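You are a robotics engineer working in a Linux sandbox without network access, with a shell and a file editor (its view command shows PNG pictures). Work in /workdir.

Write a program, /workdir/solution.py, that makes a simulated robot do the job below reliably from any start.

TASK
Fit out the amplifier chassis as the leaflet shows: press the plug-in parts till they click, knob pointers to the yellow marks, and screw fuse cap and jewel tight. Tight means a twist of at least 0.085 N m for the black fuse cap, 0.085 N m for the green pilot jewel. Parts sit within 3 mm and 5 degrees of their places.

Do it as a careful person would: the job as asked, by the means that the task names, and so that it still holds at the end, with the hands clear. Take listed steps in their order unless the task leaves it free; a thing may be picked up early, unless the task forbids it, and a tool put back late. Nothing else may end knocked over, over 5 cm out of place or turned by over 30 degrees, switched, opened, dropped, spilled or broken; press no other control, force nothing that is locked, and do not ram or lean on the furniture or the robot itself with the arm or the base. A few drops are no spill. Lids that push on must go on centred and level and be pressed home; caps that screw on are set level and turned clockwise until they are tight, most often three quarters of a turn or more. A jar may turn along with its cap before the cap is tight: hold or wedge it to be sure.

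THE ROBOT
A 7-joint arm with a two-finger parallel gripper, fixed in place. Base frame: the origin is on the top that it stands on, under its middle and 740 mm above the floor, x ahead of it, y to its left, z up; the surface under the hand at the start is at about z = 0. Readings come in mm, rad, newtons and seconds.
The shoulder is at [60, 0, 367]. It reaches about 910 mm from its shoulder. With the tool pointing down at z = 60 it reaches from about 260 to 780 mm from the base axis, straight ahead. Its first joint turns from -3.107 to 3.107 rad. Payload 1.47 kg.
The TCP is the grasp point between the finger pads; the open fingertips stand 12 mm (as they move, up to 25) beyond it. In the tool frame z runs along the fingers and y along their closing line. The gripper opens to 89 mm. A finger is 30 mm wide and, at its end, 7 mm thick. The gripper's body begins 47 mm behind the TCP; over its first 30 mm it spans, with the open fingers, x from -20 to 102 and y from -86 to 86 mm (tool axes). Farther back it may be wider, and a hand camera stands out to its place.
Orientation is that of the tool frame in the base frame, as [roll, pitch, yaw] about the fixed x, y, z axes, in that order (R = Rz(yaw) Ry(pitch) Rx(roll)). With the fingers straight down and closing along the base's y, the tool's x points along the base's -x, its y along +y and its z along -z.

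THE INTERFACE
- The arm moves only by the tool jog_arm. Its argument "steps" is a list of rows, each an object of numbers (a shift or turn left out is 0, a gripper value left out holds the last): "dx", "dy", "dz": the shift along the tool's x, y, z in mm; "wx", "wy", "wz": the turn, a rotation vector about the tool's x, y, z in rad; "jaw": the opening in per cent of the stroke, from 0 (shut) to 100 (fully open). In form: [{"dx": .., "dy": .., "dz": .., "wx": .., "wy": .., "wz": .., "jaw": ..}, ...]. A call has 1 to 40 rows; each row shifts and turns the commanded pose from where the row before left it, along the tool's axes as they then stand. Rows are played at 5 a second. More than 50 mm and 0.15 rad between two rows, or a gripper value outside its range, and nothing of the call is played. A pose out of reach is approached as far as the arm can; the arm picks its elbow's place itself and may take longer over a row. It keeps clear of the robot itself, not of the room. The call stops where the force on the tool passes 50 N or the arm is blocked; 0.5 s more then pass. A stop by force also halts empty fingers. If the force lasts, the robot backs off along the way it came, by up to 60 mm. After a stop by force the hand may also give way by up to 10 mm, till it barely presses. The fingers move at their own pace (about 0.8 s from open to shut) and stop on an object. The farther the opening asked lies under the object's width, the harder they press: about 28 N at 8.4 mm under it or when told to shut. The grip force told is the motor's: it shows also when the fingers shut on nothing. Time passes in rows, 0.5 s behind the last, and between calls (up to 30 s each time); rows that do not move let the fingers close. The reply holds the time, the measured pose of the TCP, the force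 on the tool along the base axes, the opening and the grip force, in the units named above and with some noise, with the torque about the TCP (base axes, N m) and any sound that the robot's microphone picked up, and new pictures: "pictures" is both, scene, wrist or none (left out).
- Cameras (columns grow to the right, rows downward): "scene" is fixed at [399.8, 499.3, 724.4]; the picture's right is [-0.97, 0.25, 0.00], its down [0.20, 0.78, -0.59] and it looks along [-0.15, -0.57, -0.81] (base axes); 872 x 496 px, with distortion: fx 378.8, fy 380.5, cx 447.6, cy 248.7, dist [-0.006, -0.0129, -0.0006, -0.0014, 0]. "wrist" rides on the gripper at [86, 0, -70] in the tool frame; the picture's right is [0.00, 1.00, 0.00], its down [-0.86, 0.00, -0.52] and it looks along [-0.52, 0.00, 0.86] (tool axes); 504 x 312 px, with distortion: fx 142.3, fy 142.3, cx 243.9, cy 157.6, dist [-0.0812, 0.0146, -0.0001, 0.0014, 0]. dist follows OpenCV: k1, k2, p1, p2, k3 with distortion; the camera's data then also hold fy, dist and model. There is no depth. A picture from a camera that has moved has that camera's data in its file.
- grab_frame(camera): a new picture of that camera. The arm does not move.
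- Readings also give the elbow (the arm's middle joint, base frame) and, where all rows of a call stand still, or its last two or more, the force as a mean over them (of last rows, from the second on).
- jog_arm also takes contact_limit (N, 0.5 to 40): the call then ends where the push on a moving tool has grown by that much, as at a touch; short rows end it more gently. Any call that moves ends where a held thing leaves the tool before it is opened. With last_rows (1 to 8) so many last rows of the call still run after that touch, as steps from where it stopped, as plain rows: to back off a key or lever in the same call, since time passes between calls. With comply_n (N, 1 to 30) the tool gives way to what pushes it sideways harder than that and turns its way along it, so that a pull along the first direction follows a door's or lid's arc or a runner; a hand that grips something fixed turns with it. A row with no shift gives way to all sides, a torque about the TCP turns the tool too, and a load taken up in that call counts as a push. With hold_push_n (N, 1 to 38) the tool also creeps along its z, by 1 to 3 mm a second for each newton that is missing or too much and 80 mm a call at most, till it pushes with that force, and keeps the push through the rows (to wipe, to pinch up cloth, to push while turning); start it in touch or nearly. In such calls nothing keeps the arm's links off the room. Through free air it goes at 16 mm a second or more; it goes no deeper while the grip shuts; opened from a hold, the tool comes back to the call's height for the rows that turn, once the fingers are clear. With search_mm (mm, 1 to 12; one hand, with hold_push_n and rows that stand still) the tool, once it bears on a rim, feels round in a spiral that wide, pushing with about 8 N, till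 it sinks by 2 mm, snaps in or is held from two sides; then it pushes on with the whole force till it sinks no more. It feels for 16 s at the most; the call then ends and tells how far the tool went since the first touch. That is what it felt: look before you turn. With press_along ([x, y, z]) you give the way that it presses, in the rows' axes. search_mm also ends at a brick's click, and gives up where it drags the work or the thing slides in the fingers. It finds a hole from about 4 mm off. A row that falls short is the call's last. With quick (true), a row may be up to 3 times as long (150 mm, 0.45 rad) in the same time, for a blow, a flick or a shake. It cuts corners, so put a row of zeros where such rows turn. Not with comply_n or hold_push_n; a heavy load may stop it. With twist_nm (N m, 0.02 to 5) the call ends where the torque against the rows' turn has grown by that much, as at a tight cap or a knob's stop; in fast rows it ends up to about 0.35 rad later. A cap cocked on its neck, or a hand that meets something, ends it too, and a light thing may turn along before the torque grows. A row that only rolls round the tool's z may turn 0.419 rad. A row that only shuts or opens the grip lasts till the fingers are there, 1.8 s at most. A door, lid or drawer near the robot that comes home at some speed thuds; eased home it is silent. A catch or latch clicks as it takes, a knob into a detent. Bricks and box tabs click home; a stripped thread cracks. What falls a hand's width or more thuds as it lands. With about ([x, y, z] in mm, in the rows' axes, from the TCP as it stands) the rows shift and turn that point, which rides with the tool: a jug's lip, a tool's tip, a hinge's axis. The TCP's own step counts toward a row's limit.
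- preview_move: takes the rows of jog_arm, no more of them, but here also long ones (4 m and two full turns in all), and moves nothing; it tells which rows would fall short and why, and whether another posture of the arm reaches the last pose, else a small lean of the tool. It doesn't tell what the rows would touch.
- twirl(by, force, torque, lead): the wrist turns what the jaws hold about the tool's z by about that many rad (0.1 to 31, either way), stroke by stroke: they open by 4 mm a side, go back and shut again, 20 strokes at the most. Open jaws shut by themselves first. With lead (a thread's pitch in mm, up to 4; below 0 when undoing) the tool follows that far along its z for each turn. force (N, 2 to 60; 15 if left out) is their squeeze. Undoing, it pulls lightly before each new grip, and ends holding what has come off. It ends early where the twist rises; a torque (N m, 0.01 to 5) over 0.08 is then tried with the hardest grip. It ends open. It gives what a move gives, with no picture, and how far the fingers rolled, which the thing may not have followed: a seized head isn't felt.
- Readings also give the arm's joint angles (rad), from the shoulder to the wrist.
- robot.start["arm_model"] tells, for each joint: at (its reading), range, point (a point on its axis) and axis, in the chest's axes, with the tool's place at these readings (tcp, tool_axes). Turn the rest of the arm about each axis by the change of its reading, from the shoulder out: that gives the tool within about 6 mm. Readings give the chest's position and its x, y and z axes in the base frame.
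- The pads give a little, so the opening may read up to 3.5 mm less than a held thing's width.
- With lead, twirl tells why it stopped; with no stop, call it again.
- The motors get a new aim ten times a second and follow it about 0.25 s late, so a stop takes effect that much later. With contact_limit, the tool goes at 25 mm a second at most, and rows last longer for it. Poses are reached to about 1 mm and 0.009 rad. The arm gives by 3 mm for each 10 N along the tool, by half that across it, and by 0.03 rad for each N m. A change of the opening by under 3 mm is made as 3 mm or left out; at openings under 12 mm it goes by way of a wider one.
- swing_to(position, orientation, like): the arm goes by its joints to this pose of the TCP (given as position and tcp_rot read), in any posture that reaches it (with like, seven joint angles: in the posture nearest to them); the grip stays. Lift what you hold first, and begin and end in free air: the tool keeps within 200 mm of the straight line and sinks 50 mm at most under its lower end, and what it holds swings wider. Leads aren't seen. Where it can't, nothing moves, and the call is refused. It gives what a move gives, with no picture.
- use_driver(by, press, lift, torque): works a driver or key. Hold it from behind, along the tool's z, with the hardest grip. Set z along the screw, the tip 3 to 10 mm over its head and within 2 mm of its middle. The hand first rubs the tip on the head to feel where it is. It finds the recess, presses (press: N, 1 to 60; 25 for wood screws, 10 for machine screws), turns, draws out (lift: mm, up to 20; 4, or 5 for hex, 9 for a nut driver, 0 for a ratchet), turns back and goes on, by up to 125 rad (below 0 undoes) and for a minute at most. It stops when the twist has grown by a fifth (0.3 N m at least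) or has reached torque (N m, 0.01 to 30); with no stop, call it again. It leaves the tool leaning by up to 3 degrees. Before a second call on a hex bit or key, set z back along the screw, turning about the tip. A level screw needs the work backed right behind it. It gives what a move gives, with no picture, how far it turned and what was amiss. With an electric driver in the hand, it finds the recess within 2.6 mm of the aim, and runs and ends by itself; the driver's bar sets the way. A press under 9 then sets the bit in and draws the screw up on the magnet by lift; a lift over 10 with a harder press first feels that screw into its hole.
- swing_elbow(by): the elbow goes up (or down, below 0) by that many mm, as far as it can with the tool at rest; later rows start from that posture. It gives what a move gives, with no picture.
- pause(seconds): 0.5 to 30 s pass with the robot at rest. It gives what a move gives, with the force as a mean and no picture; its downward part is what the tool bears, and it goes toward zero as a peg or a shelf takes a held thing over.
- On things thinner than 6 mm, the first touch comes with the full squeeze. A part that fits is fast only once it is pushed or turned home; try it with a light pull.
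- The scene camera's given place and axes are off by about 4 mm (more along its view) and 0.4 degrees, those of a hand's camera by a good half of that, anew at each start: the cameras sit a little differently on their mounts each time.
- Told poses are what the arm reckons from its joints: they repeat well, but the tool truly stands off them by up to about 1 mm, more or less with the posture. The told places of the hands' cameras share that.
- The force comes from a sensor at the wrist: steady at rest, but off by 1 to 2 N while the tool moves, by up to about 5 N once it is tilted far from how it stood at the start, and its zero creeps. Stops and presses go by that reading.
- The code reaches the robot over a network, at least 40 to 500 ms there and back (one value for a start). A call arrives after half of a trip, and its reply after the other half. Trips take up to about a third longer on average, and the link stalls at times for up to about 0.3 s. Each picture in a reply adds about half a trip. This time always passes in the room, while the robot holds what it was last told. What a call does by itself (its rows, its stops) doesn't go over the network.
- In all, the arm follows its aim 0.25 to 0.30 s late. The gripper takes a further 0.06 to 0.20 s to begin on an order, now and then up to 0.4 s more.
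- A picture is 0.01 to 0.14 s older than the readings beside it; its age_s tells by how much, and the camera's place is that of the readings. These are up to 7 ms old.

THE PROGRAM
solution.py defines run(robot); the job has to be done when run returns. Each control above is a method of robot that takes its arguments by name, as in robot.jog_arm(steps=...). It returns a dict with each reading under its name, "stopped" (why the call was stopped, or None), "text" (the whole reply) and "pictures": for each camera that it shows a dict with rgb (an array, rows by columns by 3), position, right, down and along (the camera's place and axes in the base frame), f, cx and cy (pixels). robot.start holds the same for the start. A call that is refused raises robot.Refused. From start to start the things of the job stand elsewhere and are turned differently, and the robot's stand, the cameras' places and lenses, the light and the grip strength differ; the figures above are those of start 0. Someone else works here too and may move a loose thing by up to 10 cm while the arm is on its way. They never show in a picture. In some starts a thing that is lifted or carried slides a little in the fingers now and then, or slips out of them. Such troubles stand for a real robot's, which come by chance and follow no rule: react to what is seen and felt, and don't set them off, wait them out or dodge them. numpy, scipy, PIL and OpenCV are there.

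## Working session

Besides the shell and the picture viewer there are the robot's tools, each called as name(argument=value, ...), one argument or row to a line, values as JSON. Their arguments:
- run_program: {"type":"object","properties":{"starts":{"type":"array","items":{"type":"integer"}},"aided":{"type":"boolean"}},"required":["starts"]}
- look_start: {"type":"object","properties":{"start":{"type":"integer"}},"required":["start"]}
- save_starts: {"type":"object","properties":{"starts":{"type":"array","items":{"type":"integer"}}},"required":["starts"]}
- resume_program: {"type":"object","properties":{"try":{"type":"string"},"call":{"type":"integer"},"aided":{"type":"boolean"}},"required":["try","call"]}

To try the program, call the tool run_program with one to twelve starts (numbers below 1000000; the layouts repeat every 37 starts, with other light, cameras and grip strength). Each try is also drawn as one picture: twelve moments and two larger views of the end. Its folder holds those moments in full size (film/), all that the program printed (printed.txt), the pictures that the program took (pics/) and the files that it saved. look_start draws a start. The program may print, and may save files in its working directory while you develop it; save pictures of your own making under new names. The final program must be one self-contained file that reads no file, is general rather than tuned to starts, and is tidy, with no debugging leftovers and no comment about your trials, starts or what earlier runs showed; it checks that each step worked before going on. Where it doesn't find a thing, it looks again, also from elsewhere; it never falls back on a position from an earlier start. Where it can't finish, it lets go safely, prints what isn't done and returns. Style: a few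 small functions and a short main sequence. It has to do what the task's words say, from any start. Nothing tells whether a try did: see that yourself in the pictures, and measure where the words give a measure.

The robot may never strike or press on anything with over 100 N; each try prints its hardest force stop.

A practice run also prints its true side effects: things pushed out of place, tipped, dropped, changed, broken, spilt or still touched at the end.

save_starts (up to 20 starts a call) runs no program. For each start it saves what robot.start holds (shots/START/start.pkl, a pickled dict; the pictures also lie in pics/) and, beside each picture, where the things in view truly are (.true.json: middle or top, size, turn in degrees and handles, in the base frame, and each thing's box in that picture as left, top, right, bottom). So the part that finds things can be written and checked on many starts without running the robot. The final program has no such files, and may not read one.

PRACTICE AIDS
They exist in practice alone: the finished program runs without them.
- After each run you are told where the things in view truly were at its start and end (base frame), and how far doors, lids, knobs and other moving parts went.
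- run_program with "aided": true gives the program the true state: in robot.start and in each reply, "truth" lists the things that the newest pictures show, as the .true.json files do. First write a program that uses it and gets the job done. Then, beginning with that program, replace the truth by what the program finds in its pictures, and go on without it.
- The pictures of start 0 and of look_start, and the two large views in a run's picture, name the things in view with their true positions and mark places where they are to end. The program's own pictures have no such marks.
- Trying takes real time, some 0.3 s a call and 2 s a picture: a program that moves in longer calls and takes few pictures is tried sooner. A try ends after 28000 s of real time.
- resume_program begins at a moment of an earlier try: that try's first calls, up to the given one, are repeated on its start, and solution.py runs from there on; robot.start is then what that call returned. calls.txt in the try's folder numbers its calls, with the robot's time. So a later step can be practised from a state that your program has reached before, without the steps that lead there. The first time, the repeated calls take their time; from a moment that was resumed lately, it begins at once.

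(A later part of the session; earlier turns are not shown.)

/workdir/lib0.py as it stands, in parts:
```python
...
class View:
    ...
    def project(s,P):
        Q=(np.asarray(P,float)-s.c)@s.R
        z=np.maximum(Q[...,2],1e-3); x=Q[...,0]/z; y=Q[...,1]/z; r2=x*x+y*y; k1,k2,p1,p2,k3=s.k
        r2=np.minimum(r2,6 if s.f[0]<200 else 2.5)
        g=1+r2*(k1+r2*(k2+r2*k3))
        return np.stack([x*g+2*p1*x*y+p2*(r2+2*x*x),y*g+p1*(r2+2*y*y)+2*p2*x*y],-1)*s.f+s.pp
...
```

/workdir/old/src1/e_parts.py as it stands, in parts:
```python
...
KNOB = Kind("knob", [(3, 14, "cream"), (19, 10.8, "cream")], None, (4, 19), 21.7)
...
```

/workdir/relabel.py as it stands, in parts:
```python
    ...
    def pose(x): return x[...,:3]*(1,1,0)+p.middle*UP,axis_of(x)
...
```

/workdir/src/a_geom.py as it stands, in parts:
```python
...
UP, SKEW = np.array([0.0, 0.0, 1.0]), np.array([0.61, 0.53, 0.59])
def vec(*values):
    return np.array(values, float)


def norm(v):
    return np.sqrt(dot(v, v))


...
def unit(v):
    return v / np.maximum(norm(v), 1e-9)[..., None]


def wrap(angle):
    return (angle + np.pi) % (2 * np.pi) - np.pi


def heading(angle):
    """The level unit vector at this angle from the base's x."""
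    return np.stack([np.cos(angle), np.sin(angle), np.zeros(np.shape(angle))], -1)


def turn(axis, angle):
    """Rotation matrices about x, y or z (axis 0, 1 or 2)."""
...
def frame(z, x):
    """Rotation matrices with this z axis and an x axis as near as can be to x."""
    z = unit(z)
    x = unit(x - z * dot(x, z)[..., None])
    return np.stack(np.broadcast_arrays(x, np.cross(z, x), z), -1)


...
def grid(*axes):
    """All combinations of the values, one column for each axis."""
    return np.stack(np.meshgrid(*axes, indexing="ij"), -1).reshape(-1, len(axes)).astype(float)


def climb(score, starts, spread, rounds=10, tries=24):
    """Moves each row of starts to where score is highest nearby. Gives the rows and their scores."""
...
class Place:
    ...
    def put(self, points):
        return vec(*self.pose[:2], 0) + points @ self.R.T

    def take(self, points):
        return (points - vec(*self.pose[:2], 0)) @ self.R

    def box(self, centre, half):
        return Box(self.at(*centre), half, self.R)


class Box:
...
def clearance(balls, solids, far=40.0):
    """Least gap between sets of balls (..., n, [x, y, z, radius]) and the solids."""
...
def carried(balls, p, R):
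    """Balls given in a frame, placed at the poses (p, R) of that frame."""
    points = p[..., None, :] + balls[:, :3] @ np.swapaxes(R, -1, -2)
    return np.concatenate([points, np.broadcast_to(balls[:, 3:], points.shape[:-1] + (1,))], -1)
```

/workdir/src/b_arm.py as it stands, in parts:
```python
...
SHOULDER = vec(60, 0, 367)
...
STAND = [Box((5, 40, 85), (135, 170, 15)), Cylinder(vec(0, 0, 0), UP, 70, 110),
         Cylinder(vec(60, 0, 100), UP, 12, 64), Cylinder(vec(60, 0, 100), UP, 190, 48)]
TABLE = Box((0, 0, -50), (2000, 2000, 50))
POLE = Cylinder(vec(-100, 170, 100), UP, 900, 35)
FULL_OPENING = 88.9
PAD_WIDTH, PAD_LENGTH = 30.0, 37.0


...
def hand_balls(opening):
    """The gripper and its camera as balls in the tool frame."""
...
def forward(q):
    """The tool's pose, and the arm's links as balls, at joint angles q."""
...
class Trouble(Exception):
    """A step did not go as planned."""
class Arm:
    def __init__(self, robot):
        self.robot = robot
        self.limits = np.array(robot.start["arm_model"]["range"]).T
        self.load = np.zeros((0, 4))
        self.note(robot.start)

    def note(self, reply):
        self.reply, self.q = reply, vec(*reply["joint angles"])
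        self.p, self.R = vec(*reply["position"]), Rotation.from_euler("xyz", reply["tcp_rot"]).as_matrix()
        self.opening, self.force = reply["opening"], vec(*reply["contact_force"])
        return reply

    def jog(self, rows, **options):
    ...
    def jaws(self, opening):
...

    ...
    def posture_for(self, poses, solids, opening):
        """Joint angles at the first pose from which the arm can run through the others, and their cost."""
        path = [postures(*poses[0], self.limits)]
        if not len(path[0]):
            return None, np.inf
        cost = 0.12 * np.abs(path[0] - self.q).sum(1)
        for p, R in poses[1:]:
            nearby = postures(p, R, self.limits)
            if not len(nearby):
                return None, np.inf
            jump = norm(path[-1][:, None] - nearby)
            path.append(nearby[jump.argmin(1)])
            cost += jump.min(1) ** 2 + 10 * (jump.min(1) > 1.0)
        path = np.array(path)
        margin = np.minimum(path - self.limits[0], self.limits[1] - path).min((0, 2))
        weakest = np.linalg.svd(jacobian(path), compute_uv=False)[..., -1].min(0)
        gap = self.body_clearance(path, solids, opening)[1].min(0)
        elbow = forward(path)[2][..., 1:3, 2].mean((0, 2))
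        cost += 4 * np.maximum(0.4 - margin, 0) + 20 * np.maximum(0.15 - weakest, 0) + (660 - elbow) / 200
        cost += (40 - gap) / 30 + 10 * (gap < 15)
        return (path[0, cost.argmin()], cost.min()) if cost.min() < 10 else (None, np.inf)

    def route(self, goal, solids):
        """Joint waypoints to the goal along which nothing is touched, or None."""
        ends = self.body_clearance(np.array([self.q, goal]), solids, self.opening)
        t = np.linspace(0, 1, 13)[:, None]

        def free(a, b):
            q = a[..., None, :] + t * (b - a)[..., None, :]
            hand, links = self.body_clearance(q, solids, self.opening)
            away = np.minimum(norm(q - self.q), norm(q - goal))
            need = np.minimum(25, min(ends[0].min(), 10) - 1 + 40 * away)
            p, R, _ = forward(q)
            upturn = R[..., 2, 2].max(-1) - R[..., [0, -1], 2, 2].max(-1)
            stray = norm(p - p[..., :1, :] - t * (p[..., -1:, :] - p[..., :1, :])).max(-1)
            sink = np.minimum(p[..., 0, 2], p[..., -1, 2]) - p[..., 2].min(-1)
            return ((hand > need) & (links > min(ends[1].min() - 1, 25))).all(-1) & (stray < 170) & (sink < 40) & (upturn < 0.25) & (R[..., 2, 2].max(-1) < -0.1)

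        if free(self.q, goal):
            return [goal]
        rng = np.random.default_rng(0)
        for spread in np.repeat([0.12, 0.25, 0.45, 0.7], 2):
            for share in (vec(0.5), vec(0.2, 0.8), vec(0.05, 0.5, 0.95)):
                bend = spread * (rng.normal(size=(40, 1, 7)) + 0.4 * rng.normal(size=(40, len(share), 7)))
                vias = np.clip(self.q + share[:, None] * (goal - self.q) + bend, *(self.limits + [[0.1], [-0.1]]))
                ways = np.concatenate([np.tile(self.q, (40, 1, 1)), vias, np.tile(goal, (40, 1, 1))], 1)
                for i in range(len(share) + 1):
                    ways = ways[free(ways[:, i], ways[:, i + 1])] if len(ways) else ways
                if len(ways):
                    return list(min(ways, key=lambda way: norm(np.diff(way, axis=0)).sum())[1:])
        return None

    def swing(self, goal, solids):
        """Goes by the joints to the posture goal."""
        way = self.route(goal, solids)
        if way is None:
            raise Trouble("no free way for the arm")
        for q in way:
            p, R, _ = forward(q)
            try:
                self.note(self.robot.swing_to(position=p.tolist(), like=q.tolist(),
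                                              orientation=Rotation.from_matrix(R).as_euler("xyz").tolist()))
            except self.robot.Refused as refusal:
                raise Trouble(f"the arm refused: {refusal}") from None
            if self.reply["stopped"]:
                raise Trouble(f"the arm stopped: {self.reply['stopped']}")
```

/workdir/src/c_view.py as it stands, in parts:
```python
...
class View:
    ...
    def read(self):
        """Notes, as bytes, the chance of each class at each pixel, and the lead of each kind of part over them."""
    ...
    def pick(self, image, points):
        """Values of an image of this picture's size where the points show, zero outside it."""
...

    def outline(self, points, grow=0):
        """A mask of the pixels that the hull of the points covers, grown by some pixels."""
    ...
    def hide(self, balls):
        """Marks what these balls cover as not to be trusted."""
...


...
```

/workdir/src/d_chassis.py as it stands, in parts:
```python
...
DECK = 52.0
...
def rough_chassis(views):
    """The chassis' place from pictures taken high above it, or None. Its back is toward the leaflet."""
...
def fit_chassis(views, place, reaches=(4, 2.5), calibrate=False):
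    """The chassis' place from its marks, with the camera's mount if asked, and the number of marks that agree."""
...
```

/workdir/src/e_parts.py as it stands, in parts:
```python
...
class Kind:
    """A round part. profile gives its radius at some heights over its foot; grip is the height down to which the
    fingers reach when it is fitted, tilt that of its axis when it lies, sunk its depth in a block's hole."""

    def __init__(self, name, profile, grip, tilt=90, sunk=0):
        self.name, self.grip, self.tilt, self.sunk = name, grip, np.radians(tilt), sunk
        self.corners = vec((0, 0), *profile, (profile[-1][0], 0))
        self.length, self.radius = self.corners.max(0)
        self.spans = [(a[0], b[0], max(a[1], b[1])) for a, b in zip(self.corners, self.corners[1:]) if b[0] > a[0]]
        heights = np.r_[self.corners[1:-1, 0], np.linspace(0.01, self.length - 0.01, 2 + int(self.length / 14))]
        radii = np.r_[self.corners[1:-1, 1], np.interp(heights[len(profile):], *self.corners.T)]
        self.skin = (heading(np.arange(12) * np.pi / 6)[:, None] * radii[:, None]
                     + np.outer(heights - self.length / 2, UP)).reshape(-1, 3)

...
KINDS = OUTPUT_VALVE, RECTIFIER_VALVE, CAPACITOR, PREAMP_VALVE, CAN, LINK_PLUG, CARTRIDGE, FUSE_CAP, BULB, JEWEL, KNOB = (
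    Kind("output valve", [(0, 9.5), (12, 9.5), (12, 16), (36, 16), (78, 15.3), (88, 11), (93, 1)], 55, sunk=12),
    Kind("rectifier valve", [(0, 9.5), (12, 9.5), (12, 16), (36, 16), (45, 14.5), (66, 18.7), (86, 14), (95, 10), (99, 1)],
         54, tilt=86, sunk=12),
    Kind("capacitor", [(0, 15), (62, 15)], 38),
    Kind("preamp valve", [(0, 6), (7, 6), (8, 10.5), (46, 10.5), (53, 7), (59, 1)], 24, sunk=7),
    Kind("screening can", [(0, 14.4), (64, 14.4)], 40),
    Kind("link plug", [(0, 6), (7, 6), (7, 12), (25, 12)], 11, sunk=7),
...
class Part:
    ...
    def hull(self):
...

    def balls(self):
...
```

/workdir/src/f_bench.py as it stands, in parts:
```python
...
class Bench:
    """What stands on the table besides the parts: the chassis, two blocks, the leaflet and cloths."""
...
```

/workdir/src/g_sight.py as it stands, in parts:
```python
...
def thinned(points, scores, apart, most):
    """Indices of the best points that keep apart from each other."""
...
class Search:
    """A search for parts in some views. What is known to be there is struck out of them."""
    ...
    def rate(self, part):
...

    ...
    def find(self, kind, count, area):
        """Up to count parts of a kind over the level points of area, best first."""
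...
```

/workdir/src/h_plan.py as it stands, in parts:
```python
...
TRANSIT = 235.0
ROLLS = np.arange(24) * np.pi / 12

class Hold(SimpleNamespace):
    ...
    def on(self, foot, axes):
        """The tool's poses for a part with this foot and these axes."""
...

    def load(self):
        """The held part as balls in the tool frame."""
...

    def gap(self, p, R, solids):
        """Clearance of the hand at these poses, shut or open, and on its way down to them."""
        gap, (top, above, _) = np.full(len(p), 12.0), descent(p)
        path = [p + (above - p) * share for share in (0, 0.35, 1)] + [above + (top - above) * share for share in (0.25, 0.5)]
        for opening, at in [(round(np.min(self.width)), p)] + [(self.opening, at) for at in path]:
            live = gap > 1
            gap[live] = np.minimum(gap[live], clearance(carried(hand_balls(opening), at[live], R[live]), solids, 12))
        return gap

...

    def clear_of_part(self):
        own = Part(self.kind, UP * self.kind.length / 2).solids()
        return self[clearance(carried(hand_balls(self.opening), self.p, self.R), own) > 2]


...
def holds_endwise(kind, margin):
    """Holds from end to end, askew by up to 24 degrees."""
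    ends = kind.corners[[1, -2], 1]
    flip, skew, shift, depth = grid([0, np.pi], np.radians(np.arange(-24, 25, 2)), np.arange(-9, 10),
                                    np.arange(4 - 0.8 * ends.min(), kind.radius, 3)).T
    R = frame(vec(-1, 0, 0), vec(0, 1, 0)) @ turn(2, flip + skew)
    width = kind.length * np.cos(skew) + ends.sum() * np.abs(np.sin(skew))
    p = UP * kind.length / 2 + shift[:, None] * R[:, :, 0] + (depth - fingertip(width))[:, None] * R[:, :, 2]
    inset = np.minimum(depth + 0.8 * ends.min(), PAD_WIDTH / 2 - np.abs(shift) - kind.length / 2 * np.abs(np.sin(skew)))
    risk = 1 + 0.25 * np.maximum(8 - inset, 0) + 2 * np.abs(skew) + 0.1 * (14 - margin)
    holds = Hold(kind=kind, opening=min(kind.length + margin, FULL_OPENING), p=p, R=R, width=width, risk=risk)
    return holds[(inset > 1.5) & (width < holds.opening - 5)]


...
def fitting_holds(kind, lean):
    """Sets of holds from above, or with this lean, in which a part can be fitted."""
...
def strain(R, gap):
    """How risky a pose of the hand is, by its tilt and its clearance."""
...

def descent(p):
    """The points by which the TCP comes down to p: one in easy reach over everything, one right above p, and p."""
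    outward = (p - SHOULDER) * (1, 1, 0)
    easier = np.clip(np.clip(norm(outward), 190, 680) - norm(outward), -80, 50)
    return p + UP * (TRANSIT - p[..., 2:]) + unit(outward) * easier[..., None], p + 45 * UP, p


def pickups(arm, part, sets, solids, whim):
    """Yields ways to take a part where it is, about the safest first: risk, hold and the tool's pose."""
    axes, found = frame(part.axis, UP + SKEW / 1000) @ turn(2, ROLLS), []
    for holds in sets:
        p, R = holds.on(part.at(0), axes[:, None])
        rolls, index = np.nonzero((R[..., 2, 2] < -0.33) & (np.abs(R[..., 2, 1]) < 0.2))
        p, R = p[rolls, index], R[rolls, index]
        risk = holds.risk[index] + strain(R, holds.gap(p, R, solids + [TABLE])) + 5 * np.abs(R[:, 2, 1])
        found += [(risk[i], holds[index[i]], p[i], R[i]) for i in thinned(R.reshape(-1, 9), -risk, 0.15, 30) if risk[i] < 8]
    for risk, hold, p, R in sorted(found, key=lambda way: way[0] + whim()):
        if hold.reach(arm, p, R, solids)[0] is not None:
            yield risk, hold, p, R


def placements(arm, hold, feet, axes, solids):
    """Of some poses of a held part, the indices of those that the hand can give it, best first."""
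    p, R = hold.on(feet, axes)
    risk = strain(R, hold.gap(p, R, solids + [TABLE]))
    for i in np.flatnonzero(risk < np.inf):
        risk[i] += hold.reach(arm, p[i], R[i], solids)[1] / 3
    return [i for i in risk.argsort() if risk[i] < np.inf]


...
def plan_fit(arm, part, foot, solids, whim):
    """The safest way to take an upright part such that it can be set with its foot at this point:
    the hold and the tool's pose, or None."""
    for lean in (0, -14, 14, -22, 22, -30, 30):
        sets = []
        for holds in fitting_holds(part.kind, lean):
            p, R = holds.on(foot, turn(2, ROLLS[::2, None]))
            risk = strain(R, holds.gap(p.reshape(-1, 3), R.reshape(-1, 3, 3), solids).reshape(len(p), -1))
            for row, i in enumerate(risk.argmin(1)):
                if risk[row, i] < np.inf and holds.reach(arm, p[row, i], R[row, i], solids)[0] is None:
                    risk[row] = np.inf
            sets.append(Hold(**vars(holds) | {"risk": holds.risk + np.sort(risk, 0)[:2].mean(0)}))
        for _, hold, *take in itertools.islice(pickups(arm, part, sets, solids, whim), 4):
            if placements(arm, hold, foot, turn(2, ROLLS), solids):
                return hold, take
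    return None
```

```bash
cd /workdir; cut -c1-250 runs/017_start6/printed.txt | tail -22; echo; cut -c1-600 runs/019_start6/printed.txt; python3 -c "
import pickle
L=pickle.load(open('runs/017_start6/spy.pkl','rb'))
seen=set()
for n,a,r in L:
    if a.get('search_mm') or r.get('heard'):
        print(n,{k:v for k,v in a.items() if k!='steps'},r['stopped'],{k:v for k,v in r.items() if k in('heard','the tool went since the first touch')})
"
```

```text
['stopped', 'text', 'clock', 'position', 'tcp_rot', 'contact_force', 'mean force', 'ft_torque', 'opening', 'grasp_force', 'joint angles', 'elbow', "joints allow a turn about the tool's z of", 'the tool went since the first touch', 'chest position', '
93.3/4/0.02 93.2/8/0.01 93.1/4/0.00 93.0/4/0.01 93.0/7/0.00 92.9/3/0.02 92.9/7/0.01 92.7/7/0.00 2.765 [ 86.2 -69.5  92.7]
91.9/5/0.00 91.8/4/0.01 91.7/4/0.02 91.6/4/0.01 91.5/4/0.00 91.5/7/0.01 91.4/3/0.02 91.3/7/0.00 2.765 [ 86.2 -69.5  91.3]
90.5/5/0.01 90.5/5/0.00 90.4/4/0.01 90.4/3/0.02 90.3/4/0.02 90.3/7/0.01 90.3/4/0.01 90.3/7/0.00 2.775 [ 85.7 -69.9  90.3]
89.4/-0/0.02 89.3/4/0.01 89.2/4/0.02 89.1/5/0.01 89.1/8/-0.01 89.1/8/0.01 89.1/3/0.01 89.1/3/0.00 2.765 [ 86.1 -69.6  89.1]
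88.7/-1/0.01 88.7/-0/0.01 88.6/4/-0.01 88.5/8/0.01 88.4/7/0.02 88.4/8/0.00 88.3/7/0.01 87.8/3/0.02 2.751 [ 86.2 -69.4  87.8]
[]

knob grip [-99.6 -69.8  88.1] F [ 1.2  0.  -0.5] T [0.01, -0.05, 0.0] op 21.1 28.0  
[1.745, -5.411]
pull [-99.6 -69.8  91.8] F [ 0.4 -0.4 -1.3] T [-0.03, -0.02, 0.0] op 21.1 28.2  
89.2/-0.02 89.2/-0.01 89.2/-0.01 89.0/-0.02 84.5/-0.02 84.4/-0.03 84.3/-0.03 84.5/-0.02 84.1/-0.04 84.2/-0.04 84.3/-0.03 84.5/-0.03
pull [-105.6  -69.    91.2] F [-4.6 10.2 -5.5] T [0.23, 0.12, -0.04] op 21.7 28.0  
cands 375 49 0.15
rectifier valve lean 53.0 tip [-6.   0.  58.8] cost 0.0 gap 6.0 cam up True
at [449.7   9.8  33. ] F [ 0.7 -0.3 -0.5] T [0.04, 0.13, -0.03] op 48.7 0.1  
grip [449.8   9.9  33. ] F [ 0.5 -0.2 -0.3] T [0.04, 0.14, -0.03] op 37.2 27.9  
touch dz [ 0.1 -0.4  0.2] [ 0.3  0.4 -0.4]
cands 249 32 0.1
Traceback (most recent call last):
  File "solution.py", line 701, in run
    try: _run(spy)
         ~~~~^^^^^
  File "solution.py", line 684, in run
    try: upright(x,part,spot,solids)
         ~~~~~~~^^^^^^^^^^^^^^^^^^^^
  File "solution.py", line 661, in upright
    c2,a,q2,p2,R2=min(best,key=lambda b:b[0])
                      ^^^^
UnboundLocalError: cannot access local variable 'best' where it is not associated with a value
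```

```bash
cd /workdir; python3 -c "
import pickle,glob
for f in glob.glob('runs/01[56]_start*/spy.pkl'):
  L=pickle.load(open(f,'rb'))
  for n,a,r in L:
    if a.get('search_mm'):
        print(a['hold_push_n'],a['search_mm'],r['stopped'],{k:v for k,v in r.items() if k in('heard','the tool went since the first touch','contact_force')}); t=r['text']
print(t)
L=pickle.load(open('runs/018_start6/spy.pkl','rb'))
print([r['text'] for n,a,r in L if r.get('stopped') and 'torque' in r['stopped']][0])
"; cat /tmp/pl1.log; tail -3 /tmp/b32.log
```

```text
14 3 stopped in row 8: it sank and bears again, or is held from two sides; the commanded pose is now the measured one {'contact_force': [-0.3, 0.2, 0.3], 'the tool went since the first touch': [-2.4, -0.8, 0.1]}
14 3 stopped in row 8: it sank and bears again, or is held from two sides; the commanded pose is now the measured one {'contact_force': [-0.1, -0.5, 0.6], 'the tool went since the first touch': [-0.5, -0.9, -7.0], 'heard': 'snap'}
14 3 stopped in row 8: it sank and bears again, or is held from two sides; the commanded pose is now the measured one {'contact_force': [-0.6, 0.3, 1.4], 'the tool went since the first touch': [-0.4, -0.8, -5.9]}
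14 3 stopped in row 8: it sank and bears again, or is held from two sides; the commanded pose is now the measured one {'contact_force': [-0.5, 0.2, 0.6], 'the tool went since the first touch': [-1.3, -0.8, -18.5]}
14 3 stopped in row 8: it sank and bears again, or is held from two sides; the commanded pose is now the measured one {'contact_force': [-0.4, 0.1, 1.7], 'the tool went since the first touch': [0.0, -2.2, 0.2]}
14 3 stopped in row 8: it sank and bears again, or is held from two sides; the commanded pose is now the measured one {'contact_force': [-0.4, 0.2, 0.3], 'the tool went since the first touch': [0.0, -0.8, -12.3]}
8 3 stopped in row 8: it sank and bears again, or is held from two sides; the commanded pose is now the measured one {'contact_force': [-0.6, 0.6, -0.4], 'the tool went since the first touch': [0.0, -0.3, -0.2]}
clock: 372.2
position: [245.6, 86.9, 93.2]
tcp_rot: [-3.142, -0.014, 1.62]
contact_force: [-0.6, 0.6, -0.4]
mean force: [-0.82, 0.29, 7.4]
ft_torque: [0.02, -0.04, 0.01]
opening: 24.8
grasp_force: 28.3
joint angles: [1.459, 0.401, -1.325, 2.81, -2.059, -0.459, 0.641]
elbow: [125.1, 120.0, 632.1]
joints allow a turn about the tool's z of: [2.618, -4.887]
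the tool went since the first touch: [0.0, -0.3, -0.2]
chest position: [-0.2, 0.2, 367.1]
chest axes: [[1.0, 0.0, 0.0], [0.0, 1.0, 0.0], [0.0, 0.0, 1.0]]
stopped in row 8: it sank and bears again, or is held from two sides; the commanded pose is now the measured one
clock: 513.3
position: [245.7, 87.0, 88.7]
tcp_rot: [-3.14, 0.003, -0.155]
contact_force: [0.5, 0.8, 0.0]
ft_torque: [0.01, 0.01, -0.12]
opening: 23.2
grasp_force: 27.9
joint angles: [1.562, 0.639, -1.41, 2.852, -1.805, -0.653, 2.206]
elbow: [112.9, 181.1, 596.9]
joints allow a turn about the tool's z of: [0.873, -6.283]
chest position: [-0.2, 0.2, 367.1]
chest axes: [[1.0, 0.0, 0.0], [0.0, 1.0, 0.0], [0.0, 0.0, 1.0]]
stopped in row 13: the torque grew by the amount asked; the commanded pose is now the measured one
40 51s preamp v:L-0s5.0 screen90:inf/1.6endt15r-90
14000 599 [0.256 0.   ] [0.381 0.   ] [87 63 89 61 53 60 52 85 52 68 84 29 82 44 68 51]
21000 874 [0.253 0.   ] [0.392 0.   ] [85 67 88 61 56 60 57 83 52 62 81 36 75 31 67 43]
28000 1173 [0.244 0.   ] [0.323 0.   ] [87 65 88 48 60 61 64 84 60 59 84 39 81 52 69 58]
```

```bash
cd /workdir; cat /tmp/pl1.log; python3 -c "
import pickle,glob
L=pickle.load(open('runs/018_start6/spy.pkl','rb'))
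r=[r for n,a,r in L if r.get('truth')][-1]; print(r['truth'][:2])
"
```

```text
40 51s preamp v:L-0s5.0 screen90:inf/1.6endt15r-90
42 53s preamp90:inf/2.3l90t0r90 preamp90:inf/4.4endt0r-90 screen90:inf/1.4l105t15r-90 screen90:4.1l33t57r0/1.5l90t0r90
43 35s preamp90:inf/2.3l90t0r90 screen90:4.8l54t36r2/1.4endt15r-90
44 34s output90:inf/1.9l90t0r90 screen90:inf/1.7l130t40r-90 fuse:L-14s0.0 pilot bu:L-14s7.5
45 36s preamp90:inf/2.5endt0r-90 screen90:inf/1.4l90t0r90 fuse c90:5.0l62t28r-15/2.7l90t0r-90
[{'name': 'amplifier chassis', 'centre': [312.0, 175.0, 51.0], 'size': [380.0, 200.0, 102.0], 'yaw': -87.0, 'tilt': 0, 'foot_top_z': [0.0, 102.0]}, {'name': 'blue filter capacitor', 'centre': [308.0, 153.0, 83.0], 'size': [30.0, 30.0, 62.0], 'yaw': 60.0, 'tilt': 0, 'foot_top_z': [52.0, 114.0]}]
```

```bash
cd /workdir; python3 - <<'E'
s=open('src/e_parts.py').read()
s=s.replace('''fingers reach when it is fitted, tilt that of its axis when it lies, sunk its depth in a block's hole."""

    def __init__(self, name, profile, grip, tilt=90, sunk=0):
        self.name, self.grip, self.tilt, self.sunk = name, grip, np.radians(tilt), sunk''','''fingers reach when it is fitted, tilt that of its axis when it lies, sunk its depth in a block's hole,
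    and rise how far it is lifted to clear its socket."""

    def __init__(self, name, profile, grip, tilt=90, sunk=0, rise=42):
        self.name, self.grip, self.tilt, self.sunk, self.rise = name, grip, np.radians(tilt), sunk, rise''')
s=s.replace('Kind("screening can", [(0, 14.4), (64, 14.4)], 40)','Kind("screening can", [(0, 14.4), (64, 14.4)], 40, rise=78)')
open('src/e_parts.py','w').write(s)

s=open('src/h_plan.py').read()
a=s.index('def descent('); b=s.index('def pickups')
s=s[:a]+s[b:]
a=s.index('    def gap(self'); b=s.index('    def clear_of_part')
s=s[:a]+'''    def descent(self, p):
        """The points by which the TCP comes down to p: one in easy reach over everything, one right above p, and p."""
        outward = (p - SHOULDER) * (1, 1, 0)
        easier = np.clip(np.clip(norm(outward), 190, 680) - norm(outward), -80, 50)
        return p + UP * (TRANSIT - p[..., 2:]) + unit(outward) * easier[..., None], p + self.kind.rise * UP, p

    def gap(self, p, R, solids):
        """Clearance of the hand at these poses, shut or open, and on its way down to them."""
        shape, p, R = p.shape[:-1], p.reshape(-1, 3), R.reshape(-1, 3, 3)
        gap, (top, above, _) = np.full(len(p), 12.0), self.descent(p)
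        path = [p, p + 15 * UP, above, above + (top - above) / 4, above + (top - above) / 2]
        for opening, at in [(self.opening, at) for at in path] + [(round(np.min(self.width)), p)]:
            live = gap > -2
            gap[live] = np.minimum(gap[live], clearance(carried(hand_balls(opening), at[live], R[live]), solids + [TABLE], 12))
        return gap.reshape(shape)

    def reach(self, arm, p, R, solids, further=()):
        """The posture in which to begin the way down to a pose and on through further ones, and its cost."""
        return arm.posture_for([(at, R) for at in self.descent(p)] + list(further), solids, self.opening)

    def centred(self, part, p, R, solids):
        """A tight pose shifted and turned a little to where the fingers have most room, and their clearance."""
        def room(x):
            at, turned = p + x * (1, 1, 0), turn(2, x[..., 2]) @ R
            own = clearance(carried(hand_balls(self.opening), at, turned), part.solids())
            return np.minimum(self.gap(at, turned, solids), own + 1) - 0.15 * norm(x * (1, 1, 20))

        x = climb(room, np.zeros((1, 3)), vec(1.2, 1.2, 0.04), 8, 20)[0][0]
        p, R = p + x * (1, 1, 0), turn(2, x[2]) @ R
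        return p, R, self.gap(p, R, solids)

'''+s[b:]
a=s.index('def pickups'); b=s.index('def placements')
s=s[:a]+'''def pickups(arm, part, sets, solids, whim):
    """Yields ways to take a part where it is, about the safest first: risk, hold and the tool's pose."""
    axes, found = frame(part.axis, UP + SKEW / 1000) @ turn(2, ROLLS), []
    for holds in sets:
        p, R = holds.on(part.at(0), axes[:, None])
        rolls, index = np.nonzero((R[..., 2, 2] < -0.33) & (np.abs(R[..., 2, 1]) < 0.3))
        p, R = p[rolls, index], R[rolls, index]
        gap = holds.gap(p, R, solids)
        risk = holds.risk[index] + strain(R, np.maximum(gap, 1.3)) + np.maximum(1.3 - gap, 0) + 8 * np.abs(R[:, 2, 1])
        risk[gap < (1.2 if part.axis[2] > 0.9 else -2)] = np.inf
        found += [(risk[i], holds[index[i]], p[i], R[i], gap[i])
                  for i in thinned(R.reshape(-1, 9), -risk, 0.15, 30) if risk[i] < 9]
    for risk, hold, p, R, gap in sorted(found, key=lambda way: way[0] + whim()):
        if hold.reach(arm, p, R, solids)[0] is not None:
            if gap < 3 and part.axis[2] < 0.9:
                p, R, gap = hold.centred(part, p, R, solids)
            if gap > 1.2:
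                yield risk, hold, p, R


'''+s[b:]
s=s.replace("hold.gap(p, R, solids + [TABLE])","hold.gap(p, R, solids)")
s=s.replace("holds.gap(p.reshape(-1, 3), R.reshape(-1, 3, 3), solids).reshape(len(p), -1)","holds.gap(p, R, solids)")
s=s.replace("np.radians(np.arange(-24, 25, 2)), np.arange(-9, 10),","np.radians(np.arange(-24, 25, 4)), np.arange(-8, 9, 2),")
s=s.replace("for lean in (0, -14, 14, -22, 22, -30, 30):","for lean in LEANS:").replace("ROLLS = np","LEANS = 0, -14, 14, -22, 22, -30, 30\nROLLS = np")
s+='''

def plan_stroke(arm, kind, foot, angle, solids, whim):
    """How to turn a part in its socket by this angle, or by as much of it as there is room for: the hold,
    the posture in which to come down, the tool's pose at the beginning, and the angle."""
    ways = []
    for lean, share in itertools.product(LEANS, (1, 0.6, 0.35, 0.2)):
        cost = 0.05 * abs(lean) + 1 / share
        if any(way[0] < cost + 4 for way in ways):
            continue
        axes = turn(2, ROLLS[:, None] + np.linspace(0, share * angle, 5))
        holds = fitting_holds(kind, lean)[0]
        holds = holds[np.argsort(holds.risk + 0.2 * np.abs(holds.shift))[:12]]
        p, R = holds.on(foot, axes[:, :, None])
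        risk = holds.risk + strain(R, holds.gap(p, R, solids)).max(1)
        for row, i in enumerate(risk.argmin(1)):
            if risk[row, i] < risk.min() + 1.5:
                start, *further = zip(p[row, :, i], R[row, :, i])
                q, effort = holds[i].reach(arm, *start, solids, further)
                if q is not None:
                    ways.append((cost + risk[row, i] + effort / 3 + whim(), holds[i], q, *start, share * angle))
    if not ways:
        raise Trouble(f"there is no room to turn the {kind.name}")
    return min(ways, key=lambda way: way[0])[1:]
'''
open('src/h_plan.py','w').write(s)
E
cat > src/i_shop.py <<'E'

# ---------------------------------------------------------------- knowing where things are

AIRSPACE = Box((0, 0, 55), (2000, 2000, 55))
DOUBTFUL, SURE = 0.08, 0.22


def patch_round(centre, radius):
    points = grid(*[np.arange(-radius, radius + 1, 5)] * 2, [0])
    return centre * (1, 1, 0) + points[norm(points) <= radius]


class Scene:
    """What is known of the table, and the looking that keeps it true."""

    def __init__(self, arm):
        self.arm, self.mount, self.rng = arm, np.zeros(6), np.random.default_rng(0)
        self.first = View(arm.robot.start["pictures"]["wrist"])
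        self.camera_p, self.camera_R = (self.first.told_p - arm.p) @ arm.R, arm.R.T @ self.first.told_R
        self.mask(self.first)
        self.bench, self.loose, self.fitted = None, [], []

    def solids(self, *but):
        parts = [part for part in self.loose + self.fitted if part not in but]
        return self.bench.solids + self.bench.sockets + STAND + [solid for part in parts for solid in part.solids()]

    def mask(self, view):
        arm = self.arm
        view.hide(carried(np.r_[hand_balls(arm.opening), arm.load], arm.p, arm.R))
        view.clear[int(view.project(arm.p + arm.R @ vec(31, 0, -48))[1]):] = 0
        for solid in STAND:
            view.clear[view.outline(solid.hull(), 2)] = 0
        return view

    def snap(self):
        return self.mask(View(self.arm.robot.grab_frame(camera="wrist")["pictures"]["wrist"], self.mount))

    def look(self, sights, solids, facing=None):
        """A view from the first of the sights (camera's place, target) that the arm can get to, or None.
        facing is about the way in which the top of the picture has to point."""
        arm = self.arm
        for camera, target in sights:
            R = frame(target - camera, heading(ROLLS[::2])) @ turn(1, np.radians(16))
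            p = camera - R @ self.camera_p
            free = (clearance(carried(hand_balls(arm.opening), p, R), solids) > 8) & (R[:, 2, 2] < -0.2)
            free &= facing is None or R[:, :, 0] @ facing > 0.75
            ways = [arm.posture_for([pose], solids, arm.opening) for pose in zip(p[free], R[free])]
            for q, cost in sorted(ways, key=lambda way: way[1])[:2]:
                if q is not None and arm.swing([q], solids):
                    return self.snap()
        return None

    def look_down(self, camera, target, solids, facing=None):
        """A view from this place or, failing that, from one beside it."""
        offsets = grid([0, -70, 70, -140, 140], [0, -70, 70, -140, 140], [0])
        return self.look([(camera + offset, target) for offset in sorted(offsets, key=norm)[:21]], solids, facing)

    def find_chassis(self):
        """The chassis' place and the views that gave it. They also tell how the camera sits on its mount."""
        high = [self.first]
        for x, y in (330, 80), (330, -200), (250, 330), (450, 50):
            high += filter(None, [self.look_down(vec(x, y, 430), vec(x + 5, y, 0), [AIRSPACE])])
            if chassis := rough_chassis(high):
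                solids = [AIRSPACE, chassis.box((0, 330, 140), (260, 160, 140)), chassis.box((0, 0, 0), (190, 100, 130))]
                views = high[1:] + [self.look_down(chassis.at(x, 0, 235 + 25 * bool(self.fitted)), chassis.at(0.9 * x, 0, DECK),
                                                   solids + self.fitted_solids(), chassis.R @ heading(np.radians(facing)))
                                    for x, facing in ((-110, 90), (-70, -90), (40, 0), (90, 90))]
                views = list(filter(None, views))
                chassis, marks = fit_chassis(views, chassis, (9, 4, 2.5), calibrate=not self.fitted)
                if marks > 15:
                    self.mount = views[0].mount
                    return chassis, views, solids
        raise Trouble("the chassis is not to be found")

    def fitted_solids(self):
        return [solid for part in self.fitted for solid in part.solids()]

    def survey(self, kinds):
        """Looks over the whole table for the bench and for loose parts of these kinds."""
        self.arm.jaws(FULL_OPENING)
        chassis, views, solids = self.find_chassis()
        for side, (x, y) in itertools.product((1, -1), ((130, 140), (300, 160), (460, 140), (460, -90), (340, 10), (230, -110))):
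            x, y = vec(x, y) + self.rng.uniform(-35, 35, 2) * bool(self.bench)
            target = chassis.at(side * (51 + 0.85 * x), 3 + 0.85 * y, 0)
            views += filter(None, [self.look_down(chassis.at(side * x, y, 240), target, solids + self.fitted_solids())])
        if self.bench:
            for part in self.fitted:
                part.middle = chassis.put(self.bench.chassis.take(part.middle))
        self.bench, self.first = Bench(views, chassis), views[0]
        search, area = Search(views, self.bench, self.fitted), chassis.put(grid(np.arange(-620, 620, 5), np.arange(-280, 300, 5), [0]))
        self.loose = [part for kind in KINDS if kind in kinds
                      for part in search.find(kind, kinds.count(kind), area) if part.sureness > 0]

    def close_views(self, part):
        """Two views of a part from opposite sides: from its ends if it lies."""
        lying, solids, views = abs(part.axis[2]) < 0.8, self.solids(part), []
        outward = part.axis if lying else part.middle - SHOULDER
        azimuth = np.arctan2(outward[1], outward[0]) + (0 if lying else np.pi / 2) + self.rng.uniform(-0.2, 0.2)
        swerve, rise, distance = grid(np.radians([0, 25, -25, 50, -50, 80, -80]), np.radians([48, 62, 78]), [165, 215]).T
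        order = np.argsort(np.abs(swerve) + rise + distance / 120)
        for side in (0, np.pi):
            sights = np.cos(rise)[:, None] * heading(azimuth + side + swerve) + np.outer(np.sin(rise), UP)
            rays = part.middle + sights[:, None] * np.arange(15, 160, 8.0)[:, None]
            seen = clearance(np.dstack([rays, 0 * rays[..., 0]]), solids) > 4
            cameras = part.middle + sights * distance[:, None]
            views += filter(None, [self.look([(cameras[i], part.middle) for i in sorted(order, key=lambda i: not seen[i])],
                                             solids + [AIRSPACE])])
        return views

    def examine(self, guess):
        """Looks closely at a loose part and its neighbours. Gives the part as it is now, which may be elsewhere."""
        self.arm.jaws(FULL_OPENING)
        for _ in range(3):
            views = self.close_views(guess)
            if not views:
                raise Trouble(f"the camera can't get at the {guess.kind.name}")
            self.loose.remove(guess)
            search = Search(views, self.bench, self.fitted + self.loose)
            found = search.find(guess.kind, 1, patch_round(guess.middle, 25))
            if not found or found[0].sureness < SURE:
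                search = Search(views, self.bench, self.fitted + self.loose)
                found = search.find(guess.kind, 1, patch_round(guess.middle, 140))
            if not found or found[0].sureness < DOUBTFUL:
                raise Trouble(f"the {guess.kind.name} is not where it was seen")
            part = found[0]
            steady = norm(part.middle - guess.middle) < 20 and abs(part.axis @ guess.axis) > 0.7
            self.loose.append(guess := part)
            if steady:
                self.refresh_neighbours(part, views)
                return part
        raise Trouble(f"the {guess.kind.name} can't be made out")

    def refresh_neighbours(self, part, views):
        for i, other in enumerate(self.loose):
            if other is not part and clearance(other.balls(), part.solids(), 99) < 40:
                search = Search(views, self.bench, [known for known in self.fitted + self.loose if known is not other])
                found = search.find(other.kind, 1, patch_round(other.middle, 15))
                if found and found[0].sureness > SURE:
                    self.loose[i] = found[0]

    def still_there(self, part):
        """Whether a new picture agrees with a part's place, as far as it shows it."""
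        now = Search([self.snap()], self.bench).rate(Part(part.kind, part.middle, part.axis))
        return now.sureness > -0.25

    def pointer(self, knob):
        """The angle by which a knob on its shaft has to be turned to point to the back of the chassis."""
        top = knob.at(KNOB.length)
        view = self.look([(top + distance * unit(UP + lean * heading(azimuth)), top) for distance in (65, 90, 120, 170)
                          for lean, azimuth in [(0, 0)] + [(0.4, azimuth) for azimuth in ROLLS[::6]]], self.solids())
        if view is None:
            raise Trouble("the camera can't get over the knob")
        red = view.rgb[..., 0].astype(np.float32)

        def darkness(lines):
            along, across = heading(lines[..., 0]), heading(lines[..., 0] + np.pi / 2)
            middle = top + 5.5 * along + lines[..., 1:] * across
            points = middle[..., None, :] + np.linspace(-3, 3, 13)[:, None] * along[..., None, :]
            left, line, right = (view.pick(red, points + offset * across[..., None, :]) for offset in (-1.5, 0, 1.5))
            return (1 - line / np.maximum(np.minimum(left, right), 1)).clip(-0.2).mean(-1)

        lines = grid(np.radians(np.arange(0, 360, 3)), np.arange(-1.5, 1.6, 0.25))
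        best, contrast = climb(darkness, lines[[darkness(lines).argmax()]], vec(0.04, 0.2))
        if contrast[0] < 0.12:
            raise Trouble("the knob's pointer doesn't show")
        return wrap(self.bench.chassis.pose[2] + np.pi / 2 - best[0, 0])
E
python3 - <<'E'
s=open('/workdir/src/b_arm.py').read()
a=s.index('    def swing(self')
s=s[:a]+'''    def swing(self, goals, solids):
        """Goes by the joints to the first of these postures that it can get to. Tells whether it did."""
        for goal in goals:
            try:
                for q in (way := self.route(goal, solids)):
                    p, R, _ = forward(q)
                    self.note(self.robot.swing_to(position=p.tolist(), like=q.tolist(),
                                                  orientation=Rotation.from_matrix(R).as_euler("xyz").tolist()))
                    if self.reply["stopped"]:
                        raise Trouble(f"the arm stopped: {self.reply['stopped']}")
                if way:
                    return True
            except self.robot.Refused:
                pass
        return False
'''
s=s.replace('''along which nothing is touched, or None."""''','''along which nothing is touched; none if there is no such way."""''').replace("[1:])\n        return None","[1:])\n        return []")
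s=s.replace('''        self.load = np.zeros((0, 4))
''','''        self.load, self.clicked = NOTHING, False
''').replace("FULL_OPENING = 88.9\n","FULL_OPENING = 88.9\nNOTHING = np.zeros((0, 4))\n")
s=s.replace('''vec(*reply["contact_force"])
''','''vec(*reply["contact_force"])
        self.clicked |= "snap" in reply.get("heard", "")
''')
open('/workdir/src/b_arm.py','w').write(s)
E
cat /tmp/pl1.log | tail -n +6
```

```text
46 44s preamp90:inf/2.3l90t0r-90 preamp90:inf/2.3l105t15r-90 screen90:inf/1.5l90t0r90 screen90:inf/2.7endt45r-90
```

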